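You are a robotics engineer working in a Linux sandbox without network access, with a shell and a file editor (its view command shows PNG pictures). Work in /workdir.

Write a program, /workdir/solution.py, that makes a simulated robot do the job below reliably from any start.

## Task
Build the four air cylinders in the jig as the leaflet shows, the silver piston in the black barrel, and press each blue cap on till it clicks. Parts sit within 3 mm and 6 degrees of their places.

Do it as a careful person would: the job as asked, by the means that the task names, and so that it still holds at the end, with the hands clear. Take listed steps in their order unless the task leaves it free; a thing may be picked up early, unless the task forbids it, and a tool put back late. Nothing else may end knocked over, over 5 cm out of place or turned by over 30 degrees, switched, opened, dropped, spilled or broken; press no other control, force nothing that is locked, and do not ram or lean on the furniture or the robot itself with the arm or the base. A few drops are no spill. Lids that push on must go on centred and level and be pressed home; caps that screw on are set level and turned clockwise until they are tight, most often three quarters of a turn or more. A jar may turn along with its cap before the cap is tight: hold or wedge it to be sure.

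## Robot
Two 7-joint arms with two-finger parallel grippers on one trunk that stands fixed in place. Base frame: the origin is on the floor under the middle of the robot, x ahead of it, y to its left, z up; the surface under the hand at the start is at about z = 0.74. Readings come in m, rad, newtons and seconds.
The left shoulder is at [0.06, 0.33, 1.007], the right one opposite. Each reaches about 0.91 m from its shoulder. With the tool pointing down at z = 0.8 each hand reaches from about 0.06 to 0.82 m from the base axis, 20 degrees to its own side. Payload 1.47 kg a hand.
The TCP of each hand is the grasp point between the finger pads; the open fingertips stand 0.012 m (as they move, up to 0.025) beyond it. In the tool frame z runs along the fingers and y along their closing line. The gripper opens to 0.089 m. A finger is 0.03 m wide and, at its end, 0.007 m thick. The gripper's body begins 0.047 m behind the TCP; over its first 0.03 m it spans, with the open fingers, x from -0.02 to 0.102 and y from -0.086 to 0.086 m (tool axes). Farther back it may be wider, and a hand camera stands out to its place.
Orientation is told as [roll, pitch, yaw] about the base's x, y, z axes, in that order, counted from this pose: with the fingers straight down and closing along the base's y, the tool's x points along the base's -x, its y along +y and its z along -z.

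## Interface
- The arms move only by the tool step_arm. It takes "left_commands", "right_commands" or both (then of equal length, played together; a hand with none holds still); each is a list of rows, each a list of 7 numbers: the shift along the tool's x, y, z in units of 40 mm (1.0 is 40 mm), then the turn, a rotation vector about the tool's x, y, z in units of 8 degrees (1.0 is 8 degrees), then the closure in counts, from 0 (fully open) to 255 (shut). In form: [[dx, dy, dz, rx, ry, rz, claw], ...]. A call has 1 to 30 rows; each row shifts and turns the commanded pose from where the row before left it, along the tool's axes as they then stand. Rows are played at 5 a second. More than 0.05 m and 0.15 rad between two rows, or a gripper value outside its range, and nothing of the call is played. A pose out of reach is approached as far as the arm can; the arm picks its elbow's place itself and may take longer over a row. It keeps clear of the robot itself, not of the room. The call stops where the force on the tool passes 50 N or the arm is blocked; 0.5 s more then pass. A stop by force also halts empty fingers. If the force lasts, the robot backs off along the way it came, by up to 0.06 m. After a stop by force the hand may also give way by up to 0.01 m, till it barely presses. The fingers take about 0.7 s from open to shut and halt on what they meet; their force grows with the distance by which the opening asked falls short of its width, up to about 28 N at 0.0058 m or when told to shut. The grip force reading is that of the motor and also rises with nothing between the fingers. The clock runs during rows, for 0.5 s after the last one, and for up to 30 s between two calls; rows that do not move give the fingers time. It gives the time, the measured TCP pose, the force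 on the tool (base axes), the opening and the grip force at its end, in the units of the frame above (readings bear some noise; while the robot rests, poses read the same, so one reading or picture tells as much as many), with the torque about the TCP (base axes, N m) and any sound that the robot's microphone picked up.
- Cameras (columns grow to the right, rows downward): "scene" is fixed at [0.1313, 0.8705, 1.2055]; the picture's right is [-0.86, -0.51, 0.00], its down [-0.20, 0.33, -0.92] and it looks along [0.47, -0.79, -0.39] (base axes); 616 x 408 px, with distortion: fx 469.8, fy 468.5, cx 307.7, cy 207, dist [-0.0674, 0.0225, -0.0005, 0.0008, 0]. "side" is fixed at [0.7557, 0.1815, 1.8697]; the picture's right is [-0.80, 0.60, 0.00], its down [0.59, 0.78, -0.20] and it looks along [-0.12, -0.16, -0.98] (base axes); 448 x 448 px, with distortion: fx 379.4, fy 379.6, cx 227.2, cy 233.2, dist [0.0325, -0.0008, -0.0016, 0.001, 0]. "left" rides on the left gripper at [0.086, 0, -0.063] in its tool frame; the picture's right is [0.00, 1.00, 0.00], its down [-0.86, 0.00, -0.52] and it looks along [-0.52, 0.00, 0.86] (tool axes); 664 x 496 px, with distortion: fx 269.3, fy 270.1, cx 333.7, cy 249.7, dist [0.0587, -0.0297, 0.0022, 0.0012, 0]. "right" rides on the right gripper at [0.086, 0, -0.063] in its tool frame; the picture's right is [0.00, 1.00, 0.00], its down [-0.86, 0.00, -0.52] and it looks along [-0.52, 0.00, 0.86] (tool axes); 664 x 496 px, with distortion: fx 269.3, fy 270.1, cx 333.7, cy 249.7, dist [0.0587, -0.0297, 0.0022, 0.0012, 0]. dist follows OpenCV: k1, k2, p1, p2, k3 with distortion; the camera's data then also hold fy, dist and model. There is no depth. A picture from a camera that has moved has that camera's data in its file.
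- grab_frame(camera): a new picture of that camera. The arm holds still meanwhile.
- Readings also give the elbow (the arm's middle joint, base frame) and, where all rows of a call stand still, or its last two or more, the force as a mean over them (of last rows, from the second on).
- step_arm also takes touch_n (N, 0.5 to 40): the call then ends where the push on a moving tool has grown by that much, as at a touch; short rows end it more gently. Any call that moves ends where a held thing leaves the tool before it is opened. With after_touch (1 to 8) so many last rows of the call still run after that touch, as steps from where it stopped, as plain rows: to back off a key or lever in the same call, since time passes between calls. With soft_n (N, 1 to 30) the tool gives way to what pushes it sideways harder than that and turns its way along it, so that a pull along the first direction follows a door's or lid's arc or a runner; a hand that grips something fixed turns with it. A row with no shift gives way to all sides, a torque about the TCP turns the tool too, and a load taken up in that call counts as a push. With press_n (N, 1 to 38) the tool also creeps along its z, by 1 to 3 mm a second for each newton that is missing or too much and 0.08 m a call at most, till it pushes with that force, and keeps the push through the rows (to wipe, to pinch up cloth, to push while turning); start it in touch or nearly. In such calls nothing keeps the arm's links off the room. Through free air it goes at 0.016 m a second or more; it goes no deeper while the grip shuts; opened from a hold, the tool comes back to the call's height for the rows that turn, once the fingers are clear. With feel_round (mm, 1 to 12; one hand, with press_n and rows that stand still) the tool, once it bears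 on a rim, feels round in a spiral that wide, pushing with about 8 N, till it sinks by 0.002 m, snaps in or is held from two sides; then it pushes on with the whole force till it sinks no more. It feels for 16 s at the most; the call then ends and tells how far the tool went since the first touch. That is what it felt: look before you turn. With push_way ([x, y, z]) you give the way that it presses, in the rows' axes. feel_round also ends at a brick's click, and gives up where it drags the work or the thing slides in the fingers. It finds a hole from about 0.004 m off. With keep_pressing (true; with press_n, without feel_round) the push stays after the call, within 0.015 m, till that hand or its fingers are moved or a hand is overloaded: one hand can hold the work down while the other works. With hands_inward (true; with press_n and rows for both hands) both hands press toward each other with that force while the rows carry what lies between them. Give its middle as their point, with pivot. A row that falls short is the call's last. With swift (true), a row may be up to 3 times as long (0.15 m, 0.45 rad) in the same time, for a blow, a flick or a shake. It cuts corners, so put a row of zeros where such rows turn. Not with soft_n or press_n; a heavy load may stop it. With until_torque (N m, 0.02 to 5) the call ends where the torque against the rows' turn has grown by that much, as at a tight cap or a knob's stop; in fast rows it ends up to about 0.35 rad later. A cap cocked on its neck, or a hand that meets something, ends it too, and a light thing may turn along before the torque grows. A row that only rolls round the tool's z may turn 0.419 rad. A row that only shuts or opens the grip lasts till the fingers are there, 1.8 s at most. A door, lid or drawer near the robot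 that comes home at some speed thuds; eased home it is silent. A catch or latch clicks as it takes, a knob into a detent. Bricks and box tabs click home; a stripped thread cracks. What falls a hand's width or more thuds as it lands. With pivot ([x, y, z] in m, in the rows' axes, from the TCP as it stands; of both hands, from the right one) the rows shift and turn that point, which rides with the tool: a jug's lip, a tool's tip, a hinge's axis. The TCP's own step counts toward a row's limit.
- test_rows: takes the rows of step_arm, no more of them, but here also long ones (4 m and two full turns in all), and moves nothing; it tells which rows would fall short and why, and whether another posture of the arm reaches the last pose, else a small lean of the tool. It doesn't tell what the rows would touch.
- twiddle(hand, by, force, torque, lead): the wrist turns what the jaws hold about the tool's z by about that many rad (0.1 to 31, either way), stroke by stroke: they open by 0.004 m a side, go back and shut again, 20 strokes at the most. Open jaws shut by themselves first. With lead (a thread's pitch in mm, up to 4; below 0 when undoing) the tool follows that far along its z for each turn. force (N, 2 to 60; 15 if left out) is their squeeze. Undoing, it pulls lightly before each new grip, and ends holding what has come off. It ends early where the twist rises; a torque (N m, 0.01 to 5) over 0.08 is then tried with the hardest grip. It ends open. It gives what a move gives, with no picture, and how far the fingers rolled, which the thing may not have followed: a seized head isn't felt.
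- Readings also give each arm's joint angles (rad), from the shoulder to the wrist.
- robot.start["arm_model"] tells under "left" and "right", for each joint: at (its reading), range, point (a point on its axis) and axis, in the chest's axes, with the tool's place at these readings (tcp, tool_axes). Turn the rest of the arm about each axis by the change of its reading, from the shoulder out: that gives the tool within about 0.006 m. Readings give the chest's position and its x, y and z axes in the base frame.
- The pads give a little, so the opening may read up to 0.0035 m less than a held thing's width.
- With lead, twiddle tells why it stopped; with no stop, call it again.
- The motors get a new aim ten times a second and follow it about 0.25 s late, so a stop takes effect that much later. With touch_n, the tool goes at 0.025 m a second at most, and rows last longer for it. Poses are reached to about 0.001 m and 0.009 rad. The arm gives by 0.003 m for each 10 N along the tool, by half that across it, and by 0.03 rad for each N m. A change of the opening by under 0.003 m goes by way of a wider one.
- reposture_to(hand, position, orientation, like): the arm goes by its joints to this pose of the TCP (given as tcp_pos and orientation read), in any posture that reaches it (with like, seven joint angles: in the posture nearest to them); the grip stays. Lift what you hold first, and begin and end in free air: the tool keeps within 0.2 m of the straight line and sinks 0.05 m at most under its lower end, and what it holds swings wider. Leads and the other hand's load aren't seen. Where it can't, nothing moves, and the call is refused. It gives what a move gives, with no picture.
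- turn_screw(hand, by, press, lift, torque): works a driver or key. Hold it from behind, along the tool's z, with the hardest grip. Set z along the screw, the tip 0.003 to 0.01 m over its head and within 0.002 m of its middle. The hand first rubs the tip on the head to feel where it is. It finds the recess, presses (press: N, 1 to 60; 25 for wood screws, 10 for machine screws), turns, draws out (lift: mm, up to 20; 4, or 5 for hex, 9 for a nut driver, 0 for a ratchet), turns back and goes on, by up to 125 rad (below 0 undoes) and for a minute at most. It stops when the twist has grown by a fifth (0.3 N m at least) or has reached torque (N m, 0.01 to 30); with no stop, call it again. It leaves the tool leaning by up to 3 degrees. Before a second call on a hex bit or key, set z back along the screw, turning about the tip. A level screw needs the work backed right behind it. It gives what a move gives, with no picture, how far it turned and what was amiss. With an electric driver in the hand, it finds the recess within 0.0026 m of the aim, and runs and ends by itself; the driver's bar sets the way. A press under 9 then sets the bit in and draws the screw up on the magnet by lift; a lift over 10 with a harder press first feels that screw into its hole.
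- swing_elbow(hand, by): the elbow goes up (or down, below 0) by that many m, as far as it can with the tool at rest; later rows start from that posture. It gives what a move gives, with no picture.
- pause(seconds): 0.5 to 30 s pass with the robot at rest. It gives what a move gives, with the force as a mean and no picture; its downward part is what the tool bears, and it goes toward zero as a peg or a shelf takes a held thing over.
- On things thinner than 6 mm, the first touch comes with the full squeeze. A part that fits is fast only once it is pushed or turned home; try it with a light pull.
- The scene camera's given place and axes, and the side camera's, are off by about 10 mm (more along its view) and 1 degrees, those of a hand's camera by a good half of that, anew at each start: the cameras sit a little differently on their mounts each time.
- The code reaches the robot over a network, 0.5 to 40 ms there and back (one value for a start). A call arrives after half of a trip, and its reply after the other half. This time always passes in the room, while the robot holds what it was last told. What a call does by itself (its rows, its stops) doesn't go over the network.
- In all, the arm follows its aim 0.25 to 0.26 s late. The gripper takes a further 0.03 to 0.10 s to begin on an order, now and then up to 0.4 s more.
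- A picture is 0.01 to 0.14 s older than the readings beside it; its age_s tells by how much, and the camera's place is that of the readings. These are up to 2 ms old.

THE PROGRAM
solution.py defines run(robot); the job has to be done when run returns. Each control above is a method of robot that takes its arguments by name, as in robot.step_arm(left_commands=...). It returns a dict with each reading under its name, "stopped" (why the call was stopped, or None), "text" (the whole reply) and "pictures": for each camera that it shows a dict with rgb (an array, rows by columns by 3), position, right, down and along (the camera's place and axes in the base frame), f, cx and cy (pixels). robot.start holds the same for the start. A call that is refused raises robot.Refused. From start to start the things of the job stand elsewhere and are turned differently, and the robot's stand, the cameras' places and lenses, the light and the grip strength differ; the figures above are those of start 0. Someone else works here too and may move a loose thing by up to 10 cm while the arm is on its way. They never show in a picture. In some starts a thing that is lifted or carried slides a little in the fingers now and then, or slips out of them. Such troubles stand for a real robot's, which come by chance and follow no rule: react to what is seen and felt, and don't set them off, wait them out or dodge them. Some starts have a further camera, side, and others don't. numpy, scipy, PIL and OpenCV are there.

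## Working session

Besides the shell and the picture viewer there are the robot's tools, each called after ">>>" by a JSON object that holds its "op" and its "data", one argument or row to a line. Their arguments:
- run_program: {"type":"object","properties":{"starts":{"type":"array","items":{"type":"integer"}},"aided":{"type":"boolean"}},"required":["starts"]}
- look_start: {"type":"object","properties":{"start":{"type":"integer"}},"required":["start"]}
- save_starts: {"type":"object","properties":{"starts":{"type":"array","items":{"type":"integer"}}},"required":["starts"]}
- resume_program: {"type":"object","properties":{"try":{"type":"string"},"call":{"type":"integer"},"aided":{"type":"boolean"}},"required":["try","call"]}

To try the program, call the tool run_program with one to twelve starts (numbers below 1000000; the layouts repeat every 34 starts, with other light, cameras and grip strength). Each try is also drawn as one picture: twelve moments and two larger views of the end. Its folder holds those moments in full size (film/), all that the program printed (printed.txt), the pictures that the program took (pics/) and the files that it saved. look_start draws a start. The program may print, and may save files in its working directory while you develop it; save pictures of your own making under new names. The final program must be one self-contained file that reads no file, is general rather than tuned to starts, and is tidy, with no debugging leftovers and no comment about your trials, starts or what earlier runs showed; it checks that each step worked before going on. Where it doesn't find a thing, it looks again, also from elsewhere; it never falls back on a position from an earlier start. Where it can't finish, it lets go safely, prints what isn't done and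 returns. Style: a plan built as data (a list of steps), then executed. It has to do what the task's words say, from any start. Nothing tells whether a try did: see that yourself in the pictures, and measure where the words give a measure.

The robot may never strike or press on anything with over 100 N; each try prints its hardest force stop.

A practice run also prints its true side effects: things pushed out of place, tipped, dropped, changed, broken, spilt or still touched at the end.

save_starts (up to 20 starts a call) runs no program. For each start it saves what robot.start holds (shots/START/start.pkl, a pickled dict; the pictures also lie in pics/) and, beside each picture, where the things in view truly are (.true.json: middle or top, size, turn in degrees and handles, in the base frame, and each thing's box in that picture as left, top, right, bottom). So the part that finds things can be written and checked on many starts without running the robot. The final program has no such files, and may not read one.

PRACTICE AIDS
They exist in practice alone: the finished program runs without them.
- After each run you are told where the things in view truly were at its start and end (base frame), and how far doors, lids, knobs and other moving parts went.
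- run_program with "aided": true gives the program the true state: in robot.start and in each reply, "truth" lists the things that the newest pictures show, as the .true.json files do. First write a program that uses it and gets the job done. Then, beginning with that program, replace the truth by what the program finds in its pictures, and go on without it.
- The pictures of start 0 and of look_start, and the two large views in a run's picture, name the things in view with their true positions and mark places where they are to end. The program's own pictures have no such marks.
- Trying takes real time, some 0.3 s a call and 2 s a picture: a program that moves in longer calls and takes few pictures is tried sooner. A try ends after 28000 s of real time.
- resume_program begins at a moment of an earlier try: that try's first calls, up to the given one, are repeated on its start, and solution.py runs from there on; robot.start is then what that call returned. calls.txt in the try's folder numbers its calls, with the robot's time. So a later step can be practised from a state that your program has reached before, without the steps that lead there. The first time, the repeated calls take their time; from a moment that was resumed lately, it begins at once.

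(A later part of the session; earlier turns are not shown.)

```bash
cd /workdir && cat src/60_grasp.py src/40_bench.py
```

```text
# ---------------------------------------------------------------- grasps

YAWS = np.arange(24) * np.pi / 12
TILT_RANGE = (-0.5, 1.0)  # how far the hand can tilt when it stands a part on the table


def hand_boxes(opening, width):
    """Low and high corners of boxes round one half of the hand, as it shuts from opening to width."""
    tip, inner, outer = tip_reach(width), width / 2, opening / 2
    return np.array([
        [[-0.015, inner, tip - 0.014], [0.015, outer + 0.009, tip]],
        [[-0.015, inner, tip - 0.036], [0.015, outer + 0.013, tip - 0.014]],
        [[-0.019, inner, tip - 0.05], [0.019, outer + 0.024, tip - 0.036]],
        [[-0.02, inner, -0.047], [0.02, outer + 0.042, tip - 0.05]],
        [[-0.022, 0.0, -0.077], [0.022, 0.086, -0.047]],
        [[0.022, 0.0, -0.11], [0.112, 0.055, -0.047]],
        [[-0.05, 0.0, -0.3], [0.05, 0.07, -0.077]]])


def hand_corners(pos, rot, opening, width):
    corners = np.vstack([lattice(*box.T) for box in hand_boxes(opening, width)])
    return pos + np.vstack([corners, corners * [1, -1, 1]]) @ rot.T


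def hand_room(points, pos, rot, opening, width):
    """The gap between the hand and the nearest of the points; the body is given extra room."""
    local = ((points - pos) @ rot)[:, None]
    local[..., 1] = np.abs(local[..., 1])
    boxes = hand_boxes(opening, width)
    gaps = box_distance(np.maximum(boxes[:, 0] - local, local - boxes[:, 1]))
    return (gaps - [0, 0, 0.001, 0.003, 0.005, 0.005, 0.01]).min(initial=1.0)


@dataclass
class Grasp:
    """A pose of a hand at a part, and how wide the fingers are opened for it."""
    arm: Arm
    pos: np.ndarray
    rot: np.ndarray
    opening: float
    cost: float = 0.0

    def resembles(self, other):
        return flat_distance(self.pos, other.pos) < 0.02 and np.linalg.norm(rotvec(self.rot.T @ other.rot)) < 0.3


def rated(bench, grasp, width, points):
    """The grasp with its cost, or None where the hand has no room or the arm can't get there."""
    arm, pos, rot = grasp.arm, grasp.pos, grasp.rot
    if not (arm.reaches(pos, rot) and arm.reaches(pos + (CLEAR_HEIGHT - TABLE) * UP, rot)):
        return None
    _, rightmost, lowest = bench.jig.from_base(hand_corners(pos, rot, grasp.opening, width)).min(0)
    if lowest < 0.001 or rightmost < WALL_Y + 0.015:
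        return None
    room = hand_room(points, pos, rot, grasp.opening, width)
    if room < 0.0005:
        return None
    lean, slack = np.arccos(min(-rot[2, 2], 1)), arm.slack(pos, rot)
    tightness = 0.012 / min(room, 0.012) - 40 * (grasp.opening - width)
    strain = 0.2 * abs(arm.twist(pos, rot) + 1.0) + 30 * max(0.04 - slack, 0) + 30 * lean * max(slack - 0.32, 0)
    return replace(grasp, cost=grasp.cost + 4 * lean + tightness + strain)


def straight_grips(part):
    """Tool poses, with their costs, that hold a standing part by its top, as the jig needs it."""
    pos = part.at(part.shape.tip_height + tip_reach(part.shape.grip_width))
    return [(pos, tool_rot(yaw), 0.0) for yaw in YAWS]


def moving_grips(part, cramped):
    """Tool poses, with their costs, by which a part is moved and stood up; cramped ones hold it by less."""
    shape, grips, bottom = part.shape, [], part.surface()[:, 2].min()
    holds = [(shape.grip_heights[0], 0.01, None)]  # how high on the part, how deep in the pads, at which pad edge
    if cramped:
        holds = lattice(shape.grip_heights, (0.007, 0.003), (-1, 0, 1))
    for yaw, tilt in lattice(YAWS, span(3.125, 0.125)):
        rot = part.rot @ tool_rot(yaw, tilt)
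        lean_left = max(0.0, tilt - TILT_RANGE[1], TILT_RANGE[0] - tilt)
        for height, bite, edge in holds if rot[2, 2] < -0.42 else []:
            bite = min(bite, max((part.at(height)[2] - bottom - 0.002) / 1.41, 0.004))
            edge = np.clip(rot[2, 0] / 0.3, -1, 1) if edge is None else edge
            pos = part.at(height) - rot @ [(bite - 0.015) * edge, 0, tip_reach(shape.grip_width) - bite]
            weakness = 2 - 150 * bite + 0.5 * abs(edge) + 50 * abs(height - shape.grip_heights[0]) if cramped else 0.0
            grips.append((pos, rot, 8 * lean_left + 3 * abs(rot[2, 1]) + weakness))
    return grips


def grasps_on(bench, arms, part, grips):
    """Those of the grips that can be carried out."""
    width, points = part.shape.grip_width, bench.obstacles(part.base, target=part)
    options = [rated(bench, Grasp(arm, pos, rot, width + gap, cost), width, points)
               for arm in arms for pos, rot, cost in grips for gap in (0.016, 0.009)]
    return list(filter(None, options))


# ---------------------------------------------------------------- the bench

TILE = 0.042  # the side of the squares in which a fallen part is searched for


class Bench:
    """All that is known to stand on the table."""

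    def __init__(self, jig, views):
        self.jig, self.leaflet = jig, Leaflet(jig, views)
        self.empty_jig_views = best_views(views, jig.pos, 10)
        trays = [Tray(views, jig.to_base([0.0, 0.36 * side, 0.0])) for side in (-1, 1)]
        self.trays = [tray for tray in trays if tray.score > 0.3]
        self.fixtures = np.vstack([jig.surface(), self.leaflet.surface()] + [tray.rim for tray in self.trays])
        self.loose = []
        self.built = [[] for _ in POCKET_Y]
        self.doubtful = self.take_stock(views, jig.pos - [0.28, 0.58, 0], jig.pos + [0.36, 0.58, 0], count=20)

    def parts(self):
        return sum(self.built, self.loose)

    def obstacles(self, near, within=0.25, target=None):
        """Points on all things near a place; of a part that is to be gripped, on what is wider than the grip."""
        points = np.vstack([self.fixtures] + [part.surface(1.1 * part.shape.grip_width if part is target else 0.0)
                                              for part in self.parts()])
        return points[flat_distance(points, near) < within]

    def open_ground(self, shape, place):
        """Not on the leaflet or the jig, whose screw heads pass for springs."""
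        x, y, _ = self.jig.from_base(place)
        return not (self.leaflet.covers(place) or self.jig.covers(place)
                    or (shape is SPRING and abs(x) < 0.012 and abs(y) < JIG_BASE[3] + 0.018))

    def floor(self, place):
        return TABLE + TRAY_FLOOR * any(tray.covers(place) for tray in self.trays)

    def resting(self, shape, place, axis=UP):
        """A part with its middle over the place and its lowest point on the ground."""
        part = Part(shape, place - axis * shape.height / 2, axis)
        lowest = min(z * axis[2] - radius * np.sin(part.lean) for radius, *ends in shape.drums for z in ends)
        return replace(part, base=at_height(part.base, self.floor(place) - lowest))

    def touches_fixture(self, part):
        return flat_distance(self.fixtures, part.middle).min() < part.shape.radius + 0.002

    def is_vacant(self, middles):
        """Which of the points lie outside the jig's base, its barrels and caps, and all loose parts."""
        vacant = ~self.jig.covers(middles) | (middles[..., 2] > TABLE + JIG_FLOOR + 0.005)
        for part in self.parts():
            if part in self.loose or part.shape in (BARREL, CAP):
                vacant &= ~part.contains(middles, 0.005 if part in self.loose else 0.001)
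        return vacant

    def has_room(self, part):
        return all(flat_distance(part.middle, other.middle) > part.shape.radius + other.shape.radius - 0.002
                   for other in self.loose)

    def fit(self, views, part, within):
        """The best fit of a part that is known but for a level shift."""
        views = best_views(views, part.middle)
        rough = best_match(views, part, lattice(span(within, 0.001), span(within, 0.001), [0]), blur=1.5)
        part = best_match(views, rough, lattice(span(0.0015, 0.0003), span(0.0015, 0.0003), [0]))
        part.colour = colour_of(views, part)
        return part

    def rough_on_ground(self, views, shape, place):
        """Rough fits round a place of a part that stands or lies on flat ground."""
        shifts = lattice(span(TILE / 2, 0.003), span(TILE / 2, 0.003), [0])
        parts = [self.resting(shape, place, axis) for axis in shape.resting_axes()]
        return best_of(views, parts, shifts[self.is_vacant(parts[1].middle + shifts)], blur=2)[:3]

    def rough_perched(self, views, shape, place):
        """Rough fits round a place of a part that leans or lies on other things."""
        support = self.obstacles(place, within=TILE)[:, 2]
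        if not len(support):
            return []
        heights = np.arange(TABLE + 0.006, min(support.max() + shape.height / 2 + 0.006, CLEAR_HEIGHT), 0.003)
        middles = at_height(place, 0) + lattice(span(TILE / 2, 0.003), span(TILE / 2, 0.003), heights)
        part = Part(shape, middles.mean(0) - UP * shape.height / 2, UP)
        return best_of(views, map(part.turned, ANY_AXIS), middles[self.is_vacant(middles)] - part.middle, blur=2)[:3]

    def credit(self, views, fit, blur=0):
        """The certainty of a fit; less for a spring that may be a digit of the jig, or is built in already."""
        likeness = 0.0
        if fit.shape is SPRING and self.jig.covers(fit.middle, 0.025):
            if any(flat_distance(fit.middle, stack[0].base) < BARREL.radius for stack in self.built if len(stack) > 2):
                return 0.0
            before = best_views(self.empty_jig_views, fit.middle, 3)
            likeness = best_match(before, fit, lattice(*[span(0.003, 0.003)] * 3)).score
        return certainty(views, fit, blur) - max(likeness - 0.25, 0)

    def take_stock(self, views, low, high, count, least=0.55):
        """Adds the standing parts that the views show between two corners; gives the doubtful ones."""
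        found, doubtful = [], []
        for shape in SHAPES:
            guesses = [self.resting(shape, place) for place in likely_places(views, shape, low, high)
                       if self.open_ground(shape, place)]
            found += [self.fit(views, guess, 0.004) for guess in list(filter(self.has_room, guesses))[:count]]
        for part in sorted(found, key=lambda fit: (fit.shape is SPRING, -fit.score)):
            if part.score > 0.3 and part.colour in part.shape.colours and self.has_room(part):
                (self.loose if part.score > least else doubtful).append(part)
                print("found" if part.score > least else "doubt", part, part.base.round(4), round(part.score, 2), part.rgb.round(2))  # DBG
        return doubtful

    def forget_missing(self, views, near):
        """Drops the parts near a place that the views no longer show."""
        for part in [part for part in self.loose if flat_distance(part.middle, near) < 0.15]:
            if len(best_views(views, part.middle)) > 1 and self.fit(views, part, 0.002).score < 0.4:
                print("forgot", part, part.base.round(4))  # DBG
                self.loose.remove(part)

    def inspect(self, views, part):
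        """Finds out whether a part that seemed to stand does so, or leans, lies or is upside down."""
        self.loose.remove(part)
        best = upright = self.fit(views, self.resting(part.shape, part.middle), 0.004)
        rough = self.rough_on_ground(views, part.shape, part.middle)
        rough += self.rough_perched(views, part.shape, part.middle)
        for fit in (refined(views, fit) for fit in rough):
            print("  inspect", part, round(upright.score, 2), round(fit.score, 2), fit.middle.round(4), fit.axis.round(2))  # DBG
            if fit.shape is CAP and fit.base[2] < self.floor(fit.middle) - 0.0022:  # its flange lies on the ground
                fit = replace(self.resting(CAP, fit.middle, -UP), score=fit.score)
            if fit.lean > 0.08 and fit.score > max(best.score, upright.score + 0.1):
                best = fit
        self.loose.append(replace(best, colour=part.colour, inspected=True))

    def find_fallen(self, views, shape, colour, near):
        """Searches round a place for one part, in any pose."""
        tiles = [place for place in at_height(near, TABLE) + lattice(span(3 * TILE, TILE), span(3 * TILE, TILE), [0])
                 if not self.leaflet.covers(place) and len(best_views(views, place)) > 1]
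        colours = (colour,) if colour in ("red", "blue") else ("black", "silver")
        for search in (self.rough_on_ground, self.rough_perched):
            rough = ranked(replace(fit, score=self.credit(views, fit, blur=2)) for place in tiles
                           for fit in search(views, shape, place) if colour_of(views, fit) in colours)
            fits = [fit for fit in (refined(views, fit) for fit in rough[:12]) if self.is_vacant(fit.middle)]
            print("  fallen", shape.name, sorted([(round(float(self.credit(views, fit)), 2), round(fit.score, 2), fit.middle.round(3).tolist(), fit.axis.round(2).tolist()) for fit in fits])[:-3:-1])  # DBG
            fits = ranked(fit for fit in fits if self.credit(views, fit) > 0.36)
            if fits:
                self.loose.append(replace(fits[0], colour=colour or "silver", inspected=True))
                return

    def free_spots(self):
        """Places in front of the jig that both hands reach, the roomiest first."""
        spots = self.jig.pos * [1, 0.3, 1] + lattice(np.arange(-0.2, -0.09, 0.02), span(0.12, 0.02), [0])
        room = np.array([flat_distance(self.obstacles(spot), spot).min(initial=0.08) for spot in spots])
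        order = np.argsort(0.1 * np.abs(spots[:, 1] - spots[:, 1].mean()) - room)
        return [at_height(spots[k], self.floor(spots[k])) for k in order if room[k] > 0.03]
```

```bash
cd /workdir && grep -n -A25 'spring in pocket 4' runs/013_start64/debug.txt | head -80; ls runs/013_start64; cat src/30_parts.py
```

```text
143:spring in pocket 4 626.1
144- hover 340 right silver spring silver [0.47 0.52 0.47] 0.81 [ 0.  -0.6  0. ] tilt -0.12 cost 1.6
145-  gripped [-0.5  0.3  0.3] 0.0163 [ 0.6  0.1 -1. ]
146:spring in pocket 4: stopped in row 8 (right hand): the held thing left the tool; the commanded pose is now the measured one
147-  at 347 [ 0.5261 -0.1351  0.8517] 0.0 
148-  looked around 361 [ 0.526 -0.132  0.832]
149-doubt silver piston [ 0.5689 -0.2015  0.74  ] 0.38 [0.98 1.36 1.16]
150-found silver spring [ 0.623  -0.1081  0.74  ] 0.55 [0.76 0.79 0.76]
151-  inspect silver spring 0.55 0.75 [ 0.623  -0.1092  0.7461] [ 0.01 -0.99  0.1 ]
152-  inspect silver spring 0.55 0.75 [ 0.623  -0.1092  0.7461] [-0.01  0.99 -0.1 ]
153-  inspect silver spring 0.55 0.75 [ 0.623  -0.1092  0.7461] [-0.01 -0.99  0.1 ]
154-  inspect silver spring 0.55 0.8 [ 0.623  -0.1088  0.7456] [-0.4  -0.6   0.69]
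155-  inspect silver spring 0.55 0.8 [ 0.623  -0.1088  0.7456] [-0.38 -0.61  0.69]
156-  inspect silver spring 0.55 0.8 [ 0.623  -0.1087  0.7456] [-0.41 -0.61  0.68]
157-blue cap in pocket 1 669.6
158- hover 370 left blue cap blue [0.53 1.26 1.8 ] 1.1 [-0.3 -0.3  0. ] tilt 0.0 cost 0.4
159-  gripped [-0.7  0.6  0.1] 0.0402 [0.4 0.2 1.3]
160-  in hand 377 0 0.0402
161-  down 379 7 [ 0.7 -0.8  0.2] [-0.5  0.2 -1. ] snap
162-  seated 383 0.93 blue [ 0.7  0.3 31. ]
163-blue cap in pocket 2 713.6
164- hover 390 right blue cap blue [0.58 1.18 1.57] 1.06 [ 0.  -0.3  0. ] tilt 0.0 cost 0.5
165-  gripped [-0.5 -0.4  1.5] 0.0395 [1.1 0.5 0.8]
166-  in hand 397 0 0.0395
167-  down 399 7 [-0.4 -0.9  0.3] [-0.8 -0.4 -0.5] snap
168-  seated 403 0.98 blue [ 0.4  0.3 31. ]
169-blue cap in pocket 3 745.1
170- hover 408 left blue cap blue [0.46 1.16 1.67] 1.09 [0. 0. 0.] tilt 0.0 cost 0.4
171-  gripped [ 0.2 -0.4  0.9] 0.0399 [-0.1 -0.3  0. ]
--
176:Not done: spring in pocket 4, as the part can't be gripped
177-Not done: blue cap in pocket 4, as the step before it is not done
calls.txt
debug.txt
film
film.png
log.pkl
pics
printed.txt
solution.py
# ---------------------------------------------------------------- the parts

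@dataclass(frozen=True)
class Shape:
    """A turned part: stacked drums (radius, from, to) and further circles (radius, height) on them."""
    name: str
    drums: tuple
    circles: tuple = ()
    colours: tuple = ()
    usual_score: float = 1.0
    grip_width: float = 0.0
    grip_heights: tuple = ()  # where the fingers can hold it to move it about, the best first
    tip_height: float = 0.0  # where the fingertips end when it is gripped for the jig

    @property
    def radius(self):
        return max(self.drums)[0]

    @property
    def height(self):
        return self.drums[-1][2]

    def outline(self, base, axis, eye):
        """Points and tangents of the part's edges, and which of them can be seen from the eye."""
        across = unit(np.cross(axis, eye - base))
        axes = np.array([np.cross(across, axis), across, axis])
        eye = axes @ (eye - base)
        points, tangents = [], []
        for radius, z in [(radius, z) for radius, *ends in self.drums for z in ends] + list(self.circles):
            points.append(ring(int(8 + 1400 * radius)) * radius + UP * z)
            tangents.append(np.cross(UP, points[-1]) / radius)
        for radius, low, high in self.drums:
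            heights = np.linspace(low, high, int((high - low) / 0.003) + 2)[1:-1]
            for angle in np.arccos(radius / max(eye[0], radius)) * np.array([-1, 1]):
                points.append(radius * heading(angle) + UP * heights[:, None])
                tangents.append(np.tile(UP, (len(heights), 1)))
        points, tangents = np.vstack(points), np.vstack(tangents)
        return base + points @ axes, tangents @ axes, ~self.hides(points, eye)

    def hides(self, points, eye):
        """Which points the part hides from the eye, all in the part's own frame."""
        sight = eye - points
        hidden = np.zeros(len(points), bool)
        closest = -(points[:, :2] * sight[:, :2]).sum(1) / ((sight[:, :2] ** 2).sum(1) + 1e-12)
        for radius, low, high in self.drums:
            ends = (np.array([[low + 1e-4], [high - 1e-4]]) - points[:, 2]) / (sight[:, 2] + 1e-12)
            enters, leaves = np.clip(np.sort(ends, axis=0), 0, 1)
            deepest = points + sight * np.clip(closest, enters, leaves)[:, None]
            hidden |= (leaves > enters) & (np.hypot(deepest[:, 0], deepest[:, 1]) < radius - 1e-4)
        return hidden

    def evidence(self, view, base, axis, shifts, blur):
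        """How much the view looks like this part after each of the shifts, and what share of it shows."""
        points, tangents, seen = self.outline(base, axis, view.eye)
        used = np.flatnonzero(seen)[::3 if blur > 1.5 else 1]
        agree, shown = view.agreement(points[used], tangents[used], shifts, blur)
        return (agree * shown).mean(1), shown.mean(1)

    def support(self, view, base, axis, blur):
        """How well edges bear out the weaker sides of the outline; chance likenesses are open on some side."""
        points, tangents, seen = self.outline(base, axis, view.eye)
        agree, shown = view.agreement(points[seen], tangents[seen], blur=blur)
        uv, normals = view.trace(points[seen], tangents[seen])
        outward = normals * np.sign(((uv - uv.mean(0)) * normals).sum(1, keepdims=True))
        sides = np.maximum(ring(8)[:, :2] @ outward.T, 0.1) ** 6
        return np.sort(sides @ (agree * shown) / sides.sum(1))[:4].mean() / self.usual_score

    def resting_axes(self):
        """The ways in which it can rest on flat ground."""
        (foot, _, shoulder), (top, _, height) = self.drums[0], self.drums[-1]
        lying = ring(24) - UP * max(foot - top, 0) / max(height - shoulder, 0.001)
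        return np.vstack([UP, unit(lying)] + [-UP] * (top >= foot))


class Coil(Shape):
    """A spring has no clean outline: it is known by the ripple of its wire and by its turns."""

    def evidence(self, view, base, axis, shifts, blur):
        wire = Shape("", ((self.radius - 0.001, 0.001, self.height - 0.001),),
                     tuple((self.radius - 0.001, z) for z in np.linspace(0, self.height, 5)[1:-1]))
        margin = max(0.002, 4.5 * np.linalg.norm(view.eye - base) / view.lens["f"])
        halo = Shape("", ((self.radius + margin, -margin / 2, self.height + margin / 2),))
        around = halo.outline(base, axis, view.eye)[0]
        rim = cv2.convexHull(view.project(around).astype(np.float32))
        around = around[[cv2.pointPolygonTest(rim, uv, True) < 0.5 for uv in view.project(around).tolist()]]
        on, off = (view.project_moved(points, shifts) for points in (wire.outline(base, axis, view.eye)[0], around))
        shown, clear = view.shows(on), view.shows(off)
        clutter = (sample(view.texture, off) * clear).sum(1) / np.maximum(clear.sum(1), 1)
        ripple = (sample(view.texture, on) * shown).mean(1) - clutter * shown.mean(1)
        if axis[2] > 0.7:
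            return ripple + self.top_turn(view, base, axis, shifts), shown.mean(1)
        return 1.3 * ripple + 0.5 * wire.evidence(view, base, axis, shifts, 1.5)[0], shown.mean(1)

    def support(self, view, base, axis, blur):
        return self.evidence(view, base, axis, np.zeros((1, 3)), blur)[0][0] / self.usual_score - 0.4

    def top_turn(self, view, base, axis, shifts):
        """How much brighter the top turn of the wire is than what lies to both sides of it."""
        circle, top = ring(24) @ axes_along(axis).T, base + (self.height - 0.0008) * axis
        uv = [view.project_moved(top + (self.radius - 0.0007 + off) * circle, shifts) for off in (-0.002, 0.0, 0.002)]
        inner, wire, outer = map(view.brightness, uv)
        return (np.clip(wire - (inner + outer) / 2, -0.3, 0.3) * view.shows(uv[1])).mean(1)


BARREL = Shape("barrel", ((0.01985, 0.0, 0.0346),), ((0.0157, 0.0349),), ("red", "silver", "black"),
               usual_score=0.64, grip_width=0.0397, grip_heights=(0.024, 0.031, 0.016, 0.008), tip_height=0.015)
PISTON = Shape("piston", ((0.01425, 0.0, 0.0056), (0.0048, 0.0056, 0.0465)), (), ("black",),
               usual_score=0.64, grip_width=0.0096, grip_heights=(0.031, 0.041, 0.022), tip_height=0.0335)
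SLIM_PISTON = replace(PISTON, drums=((0.0111, 0.0, 0.0056), PISTON.drums[1]), colours=("silver",), usual_score=0.52)
SPRING = Coil("spring", ((0.0082, 0.0, 0.019),), (), ("silver", "black"),
              usual_score=0.62, grip_width=0.0165, grip_heights=(0.011, 0.016, 0.005), tip_height=0.009)
CAP = Shape("cap", ((0.0146, 0.0, 0.0041), (0.0199, 0.0041, 0.0125)), ((0.00535, 0.0125), (0.00535, 0.0)), ("blue",),
            usual_score=0.72, grip_width=0.0398, grip_heights=(0.0083, 0.0115, 0.0052), tip_height=0.005)
SHAPES = (BARREL, PISTON, SLIM_PISTON, SPRING, CAP)
ROD = Shape("rod", ((0.0048, 0.032, 0.0465),), usual_score=0.55)
ANY_AXIS = np.vstack([np.sin(lean) * ring(1 + int(19 * np.sin(lean))) + np.cos(lean) * UP
                      for lean in np.linspace(0, np.pi, 11)])


@dataclass(eq=False)
class Part:
    """A part as it was seen: the middle of its foot, its axis, and how well it matched."""
    shape: Shape
    base: np.ndarray
    axis: np.ndarray
    score: float = 0.0
    colour: str = ""
    inspected: bool = False
    rgb = np.zeros(3)  # DBG

    def __str__(self):
        return f"{self.colour} {self.shape.name}"

    def at(self, height):
        return self.base + height * self.axis

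    @property
    def middle(self):
        return self.at(self.shape.height / 2)

    @property
    def lean(self):
        return np.arccos(np.clip(self.axis[2], -1, 1))

    @property
    def rot(self):
        return axes_along(self.axis)

    def contains(self, points, margin):
        x, y, z = ((points - self.base) @ self.rot).T
        return np.any([(np.hypot(x, y) < radius + margin) & (z > low - margin) & (z < high + margin)
                       for radius, low, high in self.shape.drums], axis=0)

    def turned(self, axis):
        """The part with another axis through the same middle."""
        return replace(self, base=self.middle - axis * self.shape.height / 2, axis=axis)

    def surface(self, wider_than=0.0):
        points = [np.zeros((0, 3))]
        for radius, low, high in self.shape.drums:
            heights = np.linspace(low, high + 0.001, int((high - low) / 0.012) + 2)
            points += [radius * ring(int(4 + 1000 * radius)) + UP * z for z in heights if 2 * radius > wider_than]
        return self.base + np.vstack(points) @ self.rot.T


def ranked(parts):
    return sorted(parts, key=lambda part: -part.score)


def best_views(views, point, count=5):
    showing = [view for view in views if view.shows(view.project(point + 0.012 * ring(6))).any()]
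    return sorted(showing, key=lambda view: np.linalg.norm(view.eye - point))[:count]


def best_match(views, part, shifts, blur=0):
    """The part, moved by that one of the shifts which suits the views best."""
    total, weight, full = np.zeros(len(shifts)), np.zeros(len(shifts)), 1e-6
    for view in views:
        nearness = 1 / np.linalg.norm(view.eye - part.middle) ** 2
        agree, shown = part.shape.evidence(view, part.base, part.axis, shifts, blur)
        total, weight, full = total + nearness * agree, weight + nearness * shown, max(full, nearness * shown.max())
    scores = total / np.maximum(weight, 0.8 * full)
    return replace(part, base=part.base + shifts[scores.argmax()], score=float(scores.max()) / part.shape.usual_score)


def best_of(views, parts, shifts, blur):
    """The best match for each of the poses of a part, the best first. A spring's upper end counts as its top."""
    parts = [part for part in parts if len(shifts) and (part.shape is not SPRING or part.axis[2] > -0.2)]
    return ranked(best_match(views, part, shifts, blur) for part in parts)


def refined(views, part):
    """The best match in place and direction that is near a rough one."""
    for step, blur in ((0.14, 1.5), (0.07, 0.8), (0.035, 0)):
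        axes = unit(part.axis + lattice(span(2 * step, step), span(2 * step, step), [0]) @ part.rot.T)
        part = best_of(views, map(part.turned, axes), 0.01 * lattice(*[span(2 * step, step)] * 3), blur)[0]
    if part.shape is BARREL:
        return max((part, part.turned(-part.axis)), key=lambda barrel: bore_seen(views, barrel))
    return part


def bore_seen(views, barrel):
    """Above zero where the views show the bore at the barrel's top, below where they show a shut end."""
    (radius, height), total = BARREL.circles[0], 0.0
    top, circle = barrel.at(height), ring(32) @ barrel.rot.T
    for view in views:
        agree, shown = view.agreement(top + radius * circle, np.cross(barrel.axis, circle))
        total += max(unit(view.eye - top) @ barrel.axis - 0.2, 0) ** 2 * ((agree - 0.23) * shown).mean()
    return total


def certainty(views, part, blur=0):
    """The support for a part in the second best of the views."""
    return sorted([0.0] + [part.shape.support(view, part.base, part.axis, blur) for view in views])[-2]


def colour_of(views, part):
    """Red, blue, black or silver, judged against what lies around; views from straight above glare."""
    own, around = [], []
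    on_part = np.array([part.at(share * part.shape.height) for share in np.linspace(0.4, 0.9, 8)])
    if part.shape in (BARREL, CAP):
        on_part = part.at(0.7 * part.shape.height) + 0.013 * ring(12) @ part.rot.T
    for view in [view for view in views if unit(view.eye - part.middle)[2] < 0.95] or views:
        uv, beside = view.project(on_part), view.project(at_height(part.middle, TABLE) + 0.045 * ring(24))
        if view.shows(uv).sum() > 3 and view.shows(beside).any():
            own.append(np.percentile(sample(view.rgb, uv[None])[0, view.shows(uv)], 40, axis=0) + 3)
            around.append(np.median(sample(view.rgb, beside[None])[0, view.shows(beside)]) + 3)
    if not own:
        return ""
    red, green, blue = np.percentile(np.array(own) / np.array(around)[:, None], 35, axis=0)
    part.rgb = np.array([red, green, blue])  # DBG
    if red > 1.7 * green:
        return "red"
    if blue > 1.4 * red and blue > 0.97 * green and blue > 0.7:
        return "blue"
    return "black" if green < 0.47 else "silver"


def spring_on(view, piston):
    """How plainly a spring's top turn crosses the rod of a piston that stands in its barrel (0 to 1)."""
    toward = unit(at_height(view.eye - piston.base, 0))
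    arc = np.array([turn(UP * angle) @ toward for angle in span(1.2, 0.15)])
    middles = piston.base + lattice(span(0.0021, 0.0003), span(0.0021, 0.0003), [0.0243])[:, None]
    inner, wire, outer = (view.brightness(view.project(middles + radius * arc)) for radius in (0.006, 0.0075, 0.009))
    ridge = np.clip(wire - (inner + outer) / 2, -0.3, 0.3).mean(1).max()
    front = piston.at(np.arange(0.01, 0.03, 0.001)[:, None, None]) + ROD.radius * arc[5:-5]
    rod = view.brightness(view.project(front)).mean(1)
    return (ridge + min(np.abs(rod[4:] - rod[:-4]).max(), 0.3)) / 0.55


def drift(before, now, part):
    """By how many pixels a held part has moved between two views."""
    mask, reach = np.zeros_like(now.clear), 12
    for radius, *ends in part.shape.drums:
        rims = part.base + np.vstack([radius * ring(24) + UP * z for z in ends]) @ part.rot.T
        cv2.fillConvexPoly(mask, cv2.convexHull(now.project(rims).round().astype(np.int32)), 1)
    mask = cv2.dilate(mask, np.ones((3, 3))) & cv2.erode(now.clear, np.ones((3, 3)))
    padded = np.pad(now.edges[0], ((reach, reach), (0, 0), (0, 0)))
    scores = cv2.matchTemplate(padded, before.edges[0] * mask[..., None], cv2.TM_CCORR)
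    return abs(int(scores.argmax()) - reach)


def likely_places(views, shape, low, high):
    """Places between two corners where a standing part's most telling circle shows."""
    cell = 0.0015
    xs, ys = np.arange(low[0] - 0.025, high[0] + 0.025, cell), np.arange(low[1] - 0.025, high[1] + 0.025, cell)
    radius, _, z = max(shape.drums)
    grid = lattice(xs, ys, [TABLE + 0.002 + (z / 2 if shape is SPRING else z)]).reshape(len(xs), len(ys), 3)
    total, weight = 0.0, 6.0
    for view in views:
        uv = view.project(grid).astype(np.float32)
        nearness = view.shows(uv) / ((grid - view.eye) ** 2).sum(-1)
        total = total + nearness[..., None] * (sample(view.texture, uv)[..., None] if shape is SPRING
                                               else edge_field(sample(view.rgb, uv)))
        weight = weight + nearness
    field = (total / weight[..., None]).astype(np.float32)
    dx, dy = np.meshgrid(span(0.024, cell), span(0.024, cell))
    away, angle = np.hypot(dx, dy), 2 * np.arctan2(dy, dx)
    band = np.exp(-0.5 * ((away - radius) / 0.001) ** 2)
    if shape is SPRING:
        core, halo = away < radius, np.abs(away - 2 * radius) < 0.003
        kernels = [core / core.sum() - halo / halo.sum()]
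    else:
        kernels = [band * np.cos(angle) / band.sum(), band * np.sin(angle) / band.sum()]
    response = sum(cv2.filter2D(field[..., k], -1, kernel) for k, kernel in enumerate(kernels))
    peaks = (response == cv2.dilate(response, np.ones((9, 9)))) & (response > 0.06)
    return [at_height(place, TABLE) for place in grid[peaks][np.argsort(-response[peaks])]]
```

```bash
cd /workdir && cat src/00_head.py src/50_arm.py src/65_motion.py src/90_run.py
```

```text
"""Builds four air cylinders in the jig: barrels, then pistons, springs and caps.

The hand cameras are calibrated on the jig, parts are found by their outlines, and every part is
looked at before it is gripped, in the fingers, and again in its place.
"""
from dataclasses import dataclass, replace

import cv2
import numpy as np
from scipy.optimize import least_squares
from scipy.spatial.transform import Rotation

TABLE = 0.74
TRAY_FLOOR, TRAY_RIM, TRAY_HALF = 0.004, 0.012, 0.1135
CLEAR_HEIGHT = TABLE + 0.076
UP = np.array([0.0, 0.0, 1.0])
TOOL_DOWN = np.diag([-1.0, 1.0, -1.0])
CAMERA_POS = np.array([0.0862, 0.0, -0.0628])
CAMERA_ROT = Rotation.from_rotvec([-0.4257, -0.4262, 1.528]).as_matrix()
MAX_OPENING = 0.0889
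UPPER_ARM, FOREARM, WRIST_OFFSET, HAND_LENGTH = 0.2977, 0.3512, 0.076, 0.2468

# The jig, in its own frame: origin on the table under the middle of the row of pockets.
POCKET_Y = (0.099, 0.033, -0.033, -0.099)
POCKET_RADIUS = 0.0206
JIG_FLOOR, JIG_TOP = 0.012, 0.021
JIG_BASE = (-0.052, 0.0395, -0.1395, 0.1395)
JIG_PLATE = (-0.032, 0.032, -0.132, 0.132)
WALL_Y = -0.65  # the bench ends at a wall on the right


class Trouble(Exception):
    """A move or a check did not come out as it should."""


class GiveUp(Exception):
    """A step can't be done."""


def expect_done(stopped):
    if stopped:
        raise Trouble(stopped)


def patiently(action, *arguments):
    """Does something with empty hands, and begins it anew if it meets trouble."""
    for tries_left in (2, 1, 0):
        try:
            return action(*arguments)
        except Trouble as trouble:
            if not tries_left:
                raise GiveUp(trouble) from trouble
            print(f"Once more, as {trouble}")


# ---------------------------------------------------------------- geometry

def unit(v):
    return v / (np.linalg.norm(v, axis=-1, keepdims=True) + 1e-12)


def turn(rotvec):
    return Rotation.from_rotvec(rotvec).as_matrix()


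def rotvec(rot):
    return Rotation.from_matrix(rot).as_rotvec()


def heading(angle):
    return np.array([np.cos(angle), np.sin(angle), 0.0])


def axes_along(axis):
    """Axes whose third is the given one and whose second is level."""
    return turn(UP * np.arctan2(axis[1], axis[0])) @ turn([0.0, np.arccos(np.clip(axis[2], -1, 1)), 0.0])


def ring(count):
    angles = (np.arange(count) + 0.5) * 2 * np.pi / count
    return np.stack([np.cos(angles), np.sin(angles), 0 * angles], -1)


def at_height(point, z):
    return np.array([point[0], point[1], z])


def raised(point, z):
    return at_height(point, max(point[2], z))


def flat_distance(a, b):
    return np.linalg.norm((np.asarray(a) - b)[..., :2], axis=-1)


def box_distance(gaps):
    """The signed distance from a box, given the gaps to its faces along each axis."""
    return np.linalg.norm(np.maximum(gaps, 0), axis=-1) + np.minimum(gaps.max(-1), 0)


def rectangle(bounds, z, spacing):
    """Points and tangents along the sides of a level rectangle."""
    x0, x1, y0, y1 = bounds
    corners = np.array([[x0, y0, z], [x1, y0, z], [x1, y1, z], [x0, y1, z], [x0, y0, z]])
    points, tangents = [], []
    for a, b in zip(corners, corners[1:]):
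        for share in np.linspace(0, 1, int(np.linalg.norm(b - a) / spacing) + 2)[1:-1]:
            points.append(a + share * (b - a))
            tangents.append(unit(b - a))
    return np.array(points), np.array(tangents)


def oriented(angles):
    """Tool axes at a roll, pitch and yaw."""
    return Rotation.from_euler("xyz", angles).as_matrix() @ TOOL_DOWN


def tool_rot(yaw, tilt=0.0):
    """Tool axes with a level closing line; a positive tilt raises the camera's side."""
    return oriented([0.0, tilt, yaw])


def orientation(rot):
    """Roll, pitch and yaw of tool axes, as the robot counts them."""
    return Rotation.from_matrix(rot @ TOOL_DOWN).as_euler("xyz")


def tip_reach(opening):
    """How far the fingertips stand beyond the TCP; they swing on a 55 mm link."""
    spread = 0.0355 - (MAX_OPENING - opening) / 2
    return min(np.sqrt(0.055 ** 2 - spread ** 2) - 0.0298, 0.0248)


# ---------------------------------------------------------------- the arms

class Arm:
    """One arm: keeps track of its commanded pose and turns poses into rows."""

    def __init__(self, robot, name):
        self.robot, self.name = robot, name
        self.side = 1 if name == "left" else -1
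        self.shoulder = np.array([0.06, 0.33 * self.side, 1.007])
        self.rest = np.array([0.35, 0.42 * self.side, 0.99])
        self.overreach = 0.17  # how far it may go across the robot's middle
        self.usual_rot = tool_rot(self.side * np.pi / 2)
        self.mount = Mount()
        self.held = None  # the part in the fingers, in the tool's frame
        self.sounds = ""
        self.read(robot.start)
        self.aim_pos, self.aim_rot, self.aim_opening = self.pos, self.rot, self.opening

    def read(self, reply):
        self.pos = np.array(reply[self.name + "_tcp_pos"])
        self.rot = oriented(reply[self.name + "_orientation"])
        self.force = np.array(reply[self.name + "_ft_force"])
        self.opening = reply[self.name + "_width"]
        self.joints = list(reply[self.name + "_joint angles"])
        self.sounds += str(reply.get("heard", ""))
        return reply

    def view_of(self, reply):
        return View(reply["pictures"][self.name], self.mount, self.pos, self.rot, self.opening)

    def look(self):
        reply = self.robot.grab_frame(camera=self.name)
        self.sounds += str(reply.get("heard", ""))
        return self.view_of(reply)

    def load(self):
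        """The held part in the base frame."""
        return replace(self.held, base=self.pos + self.rot @ self.held.base, axis=self.rot @ self.held.axis)

    def holds(self):
        return self.held is not None and abs(self.opening + 0.001 - self.held.shape.grip_width) < 0.0035

    def expect_load(self):
        if not self.holds():
            raise Trouble(f"the {self.held} slipped out")

    def clicked(self):
        return "snap" in self.sounds or "click" in self.sounds

    def clear_height(self, rot):
        """The TCP's height at which the hand and its load pass over all that stands on the table."""
        lowest = hand_corners(0 * UP, rot, MAX_OPENING, 0.02)[:, 2].min()
        if self.held:
            lowest = min(lowest, (self.held.surface() @ rot[2]).min())
        return CLEAR_HEIGHT - lowest

    def slack(self, pos, rot):
        """How much farther the arm could stretch with the tool at this pose."""
        to_wrist = pos - HAND_LENGTH * rot[:, 2] - self.shoulder
        along = to_wrist @ rot[:, 2]
        across = np.linalg.norm(to_wrist - along * rot[:, 2])
        return UPPER_ARM + FOREARM - np.hypot(along, across - WRIST_OFFSET)

    def reaches(self, pos, rot):
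        return (self.slack(pos, rot) > 0.012 and self.side * pos[1] > -self.overreach and rot[2, 2] < -0.42
                and abs(self.twist(pos, rot)) < 2.75)

    def bearing(self, pos):
        return np.arctan2(pos[1] - self.shoulder[1], pos[0] - self.shoulder[0])

    def twist(self, pos, rot):
        """The last joint's angle with the elbow up; it ends where the camera faces the shoulder."""
        return self.side * (orientation(rot)[2] - self.bearing(pos)) % (2 * np.pi) - np.pi

    def yaw(self, pos, twist):
        return self.bearing(pos) + self.side * (twist + np.pi)

    def angles(self, pos, rot):
        """Roll, tilt and yaw of a pose, the yaw counted so that it never crosses the joint's end."""
        return np.r_[orientation(rot)[:2], self.yaw(pos, self.twist(pos, rot))]

    def repose(self, pos, rot, like):
        """Goes by the joints, which is exact; where the robot refuses that, it goes by rows."""
        try:
            reply = self.robot.reposture_to(hand=self.name, position=pos.tolist(),
                                            orientation=orientation(rot).tolist(), like=list(map(float, like)))
        except self.robot.Refused:
            print("repose refused")  # DBG
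            return self.move((pos, rot))
        self.read(reply)
        self.aim_pos, self.aim_rot = (self.pos, self.rot) if reply["stopped"] else (pos, rot)
        return reply["stopped"]

    def elbow_up(self, pos, twist):
        """Goes to a pose with the tool straight down and the elbow on top, away from the wall."""
        across, rise = flat_distance(pos, self.shoulder) - WRIST_OFFSET, pos[2] + HAND_LENGTH - self.shoulder[2]
        far = min(np.hypot(across, rise), UPPER_ARM + FOREARM - 0.001)
        slope = np.arctan2(rise, across) + np.arccos((UPPER_ARM ** 2 + far ** 2 - FOREARM ** 2) / (2 * UPPER_ARM * far))
        bent = np.arccos((far ** 2 - UPPER_ARM ** 2 - FOREARM ** 2) / (2 * UPPER_ARM * FOREARM))
        shoulder, elbow = np.pi / 2 - slope - 0.177, bent + 0.4
        like = [-self.side * self.bearing(pos), shoulder, 0, elbow, 0, np.pi - shoulder - elbow, twist]
        return self.repose(pos, tool_rot(self.yaw(pos, twist)), like)

    def rows(self, poses, speed):
        """Rows that lead straight through the poses, and the pose after each of them."""
        claw = float(np.clip(255 * (1 - self.aim_opening / 0.0892), 0, 255))
        path = [(self.aim_pos, self.aim_rot)]
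        for goal in poses:
            start, first = path[-1][0], self.angles(*path[-1])
            shift, spin = goal[0] - start, self.angles(*goal) - first
            count = int(max(np.linalg.norm(shift) * 5 / speed, np.linalg.norm(spin) / 0.135)) + 1
            for share in np.arange(1, count + 1) / count:
                path.append((start + share * shift, oriented(first + share * spin)))
        rows = [(rot.T @ (to_pos - pos) / 0.04).tolist() + (np.degrees(rotvec(rot.T @ to_rot)) / 8).tolist() + [claw]
                for (pos, rot), (to_pos, to_rot) in zip(path, path[1:])]
        return rows, path[1:]

    def move(self, *poses, speed=0.2, **options):
        """Moves through the poses; gives why the robot stopped early, or None."""
        rows, reached = self.rows(poses, speed)
        for first in range(0, len(rows), 30):
            try:
                reply = self.read(self.robot.step_arm(**{self.name + "_commands": rows[first:first + 30]}, **options))
            except self.robot.Refused as refusal:
                return str(refusal)
            start, stopped = self.aim_pos, reply["stopped"]
            self.aim_pos, self.aim_rot = reached[first:first + 30][-1]
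            if stopped and "row's line" in stopped:
                way = unit(self.aim_pos - start)
                self.aim_pos = start + way * ((self.pos - start) @ way)
                return stopped
            if stopped or np.linalg.norm(self.pos - self.aim_pos) > 0.012:
                self.aim_pos, self.aim_rot = self.pos, self.rot
                return stopped or "the hand fell short"
        return None

    def shift(self, by, **options):
        return self.move((self.aim_pos + by, self.aim_rot), **options)

    def grip(self, opening):
        self.aim_opening = opening
        self.shift(0 * UP)


# ---------------------------------------------------------------- getting about and looking

# Poses to look from, in the jig's frame and for the left hand: x, y, z, yaw, tilt.
FAR_LOOKS = ((0.1, 0.44, 0.21, 1.1, 0.1), (0.1, 0.25, 0.21, 1.1, 0.1), (0.1, 0.06, 0.21, 1.3, 0.0))
JIG_LOOKS = ((0.0, 0.07, 0.12, 1.3, -0.25), (0.0, 0.03, 0.105, 0.2, 0.0), (0.0, 0.06, 0.13, 2.6, 0.25))
NEAR_LOOKS = ((-0.1, 0.06, 0.21, 1.8, 0.0), (-0.1, 0.25, 0.21, 1.8, 0.0), (-0.1, 0.45, 0.21, 1.8, 0.0))


class Workplace:
    """Moves the arms over the bench, one at a time, and finds out what stands where."""

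    def __init__(self, robot):
        self.robot = robot
        self.arms = [Arm(robot, "left"), Arm(robot, "right")]
        self.jig = self.bench = None

    def in_the_open(self, arm, pos, rot=TOOL_DOWN):
        """The nearest place within easy reach where the hand can turn without meeting leaflet or wall."""
        pos = np.array([min(pos[0], self.jig.pos[0] + 0.1), max(pos[1], self.jig.pos[1] + WALL_Y + 0.16), pos[2]])
        while arm.slack(pos, rot) < 0.025:
            pos = pos - 0.005 * unit(at_height(pos - arm.shoulder, 0))
        return pos

    def detour(self, start, end):
        """Places by which a load passes beside the jig on its way to or from a pocket."""
        ends, over = self.jig.from_base(np.array([start, end])), self.jig.covers(np.array([start, end]))
        if over.sum() != 1:
            return []
        ends[:, 0] = 0.08 if ends[~over, 0] > 0.04 else -0.09
        ends[:, 1] = np.clip(ends[:, 1], -0.17, 0.17)
        return list(self.jig.to_base(ends))

    def travel(self, arm, pos, rot):
        """Goes up, over and to the pose; a wide turn is left to the last joint, so that the elbow stays up."""
        if np.allclose(arm.aim_pos, arm.rest):  # a waiting hand sags a little whenever the other is stopped
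            arm.repose(arm.rest, arm.aim_rot, arm.joints)
        start, axes = raised(arm.aim_pos, arm.clear_height(arm.aim_rot)), arm.aim_rot
        level, speed = max(map(arm.clear_height, (axes, rot, TOOL_DOWN))), 0.15 if arm.held else 0.24
        leave, arrive = (self.in_the_open(arm, raised(point, level)) for point in (start, pos))
        poses, twist = [(start, axes), (leave, axes)], arm.twist(arrive, rot)
        if abs(twist - arm.twist(leave, axes)) > 1.2 or arm.joints[2] < -0.13:
            leave = self.in_the_open(arm, leave + 0.01 * UP)
            expect_done(arm.move(*poses, (leave, tool_rot(orientation(axes)[2])), speed=speed))
            expect_done(arm.elbow_up(leave, np.clip(twist, -2.9, 2.9)))
            poses = []
        way = self.detour(leave, arrive) if arm.held else []
        poses += [(place, tool_rot(arm.yaw(place, twist))) for place in (self.in_the_open(arm, place) for place in way)]
        expect_done(arm.move(*poses, (arrive, rot), (pos, rot), (pos, rot), speed=speed))

    def make_way(self, arm=None):
        for other in self.arms:
            if other is not arm and np.linalg.norm(other.pos - other.rest) > 0.02:
                self.travel(other, other.rest, other.usual_rot)

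    def hover(self, arm, pos, rot):
        """Stops exactly over the pose, clear of all things, and gives the view from there."""
        pos = raised(pos, arm.clear_height(rot))
        self.make_way(arm)
        self.travel(arm, pos, rot)
        expect_done(arm.repose(pos, rot, arm.joints))
        return arm.look()

    def look_from(self, arm, pos, rot):
        arm.aim_opening = MAX_OPENING
        self.make_way(arm)
        self.travel(arm, self.in_the_open(arm, pos, rot), rot)
        return arm.look()

    def tour(self, arm, looks):
        return [self.look_from(arm, self.jig.to_base([x, y * arm.side, z]), tool_rot(yaw * arm.side, tilt))
                for x, y, z, yaw, tilt in looks]

    def find_jig(self):
        """Finds the jig roughly; if the first pictures don't show it, the hands look again from elsewhere."""
        views = [arm.view_of(self.robot.start) for arm in self.arms]
        for across in (0.3, 0.18, None):
            score, self.jig = max(map(search_jig, views), key=lambda found: found[0])
            if score > 0.25:
                return
            if across is None:
                raise GiveUp("the jig can't be found")
            for arm in self.arms:
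                arm.move((np.array([0.45, across * arm.side, 1.0]), tool_rot(0.6 * arm.side)))
            views = [arm.look() for arm in self.arms]

    def calibration_views(self, arm):
        """Calibrates the hand's camera on the jig; gives the views of the jig."""
        for higher in (0.0, 0.02, 0.04):
            views = self.tour(arm, np.add(JIG_LOOKS, [0, 0, higher, 0, 0]))
            if higher:
                arm.mount.set(np.zeros(6))
                self.jig = max(map(search_jig, views), key=lambda found: found[0])[1]
            share = calibrate(self.jig, views)
            print("calibrated", arm.name, round(share, 2))  # DBG
            if share > 0.7:
                return views
        raise GiveUp(f"the {arm.name} camera can't be calibrated")

    def survey(self):
        """Finds the jig, calibrates both hand cameras on it, and maps the bench."""
        self.find_jig()
        left, right = self.arms
        right.rest[1] = max(right.rest[1], self.jig.pos[1] + WALL_Y + 0.18)
        left.overreach = -right.rest[1] - 0.25
        for arm in (right, left):
            arm.elbow_up(arm.rest, arm.twist(arm.rest, arm.usual_rot))
        views = []
        for arm in (right, left):
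            views += self.tour(arm, FAR_LOOKS) + self.calibration_views(arm) + self.tour(arm, NEAR_LOOKS)
        close = [view for view in views if flat_distance(view.tool_pos, self.jig.pos) < 0.2]
        fit_jig(self.jig, close, (3, 2, 1.5, 1.5), [arm.mount for arm in self.arms])
        print("jig", self.jig.pos.round(4), 1)  # DBG
        self.bench = Bench(self.jig, views)

    def look_around(self, arm, place):
        """Views of a place from several sides."""
        rots = [tool_rot(arm.bearing(place) + arm.side * twist) for twist in (0.6, 2.4, 4.4)]
        place = np.clip(place, self.jig.pos - [0.22, 0.5, 1], self.jig.pos + [0.5, 0.5, 1])
        views = [self.look_from(arm, at_height(place, TABLE + 0.14), rot) for rot in rots]
        print("  looked around", self.robot.n, place.round(3))  # DBG
        return views

    def search_near(self, place):
        """Brings the map up to date round a place; gives the views."""
        bench = self.bench
        arm = min(self.arms, key=lambda arm: -arm.side * place[1] + 0.2 * flat_distance(arm.pos, place))
        views = self.look_around(arm, place)
        bench.forget_missing(views, place)
        known = list(bench.loose)
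        bench.take_stock(views, place - 0.14, place + 0.14, count=6)
        for part in list(bench.loose):
            if part not in known or (flat_distance(part.middle, place) < 0.01 and not part.inspected):
                bench.inspect(views, part)
        return views




def run(robot):
    builder, undone = Builder(robot), {}
    robot.builder = builder  # DBG
    try:
        patiently(builder.survey)
    except GiveUp as reason:
        undone = dict.fromkeys(PLAN, reason)
    for step in PLAN:
        print(step, robot.clock)  # DBG
        try:
            if any(step.pocket == other.pocket for other in undone):
                raise GiveUp("the step before it is not done")
            builder.carry_out(step)
        except GiveUp as reason:
            undone.setdefault(step, reason)
    try:
        patiently(builder.make_way)
    except GiveUp as reason:
        undone["withdrawing the hands"] = reason
    for step, reason in undone.items():
        print(f"Not done: {step}, as {reason}")
    if not undone:
        print("All four cylinders are built.")
```

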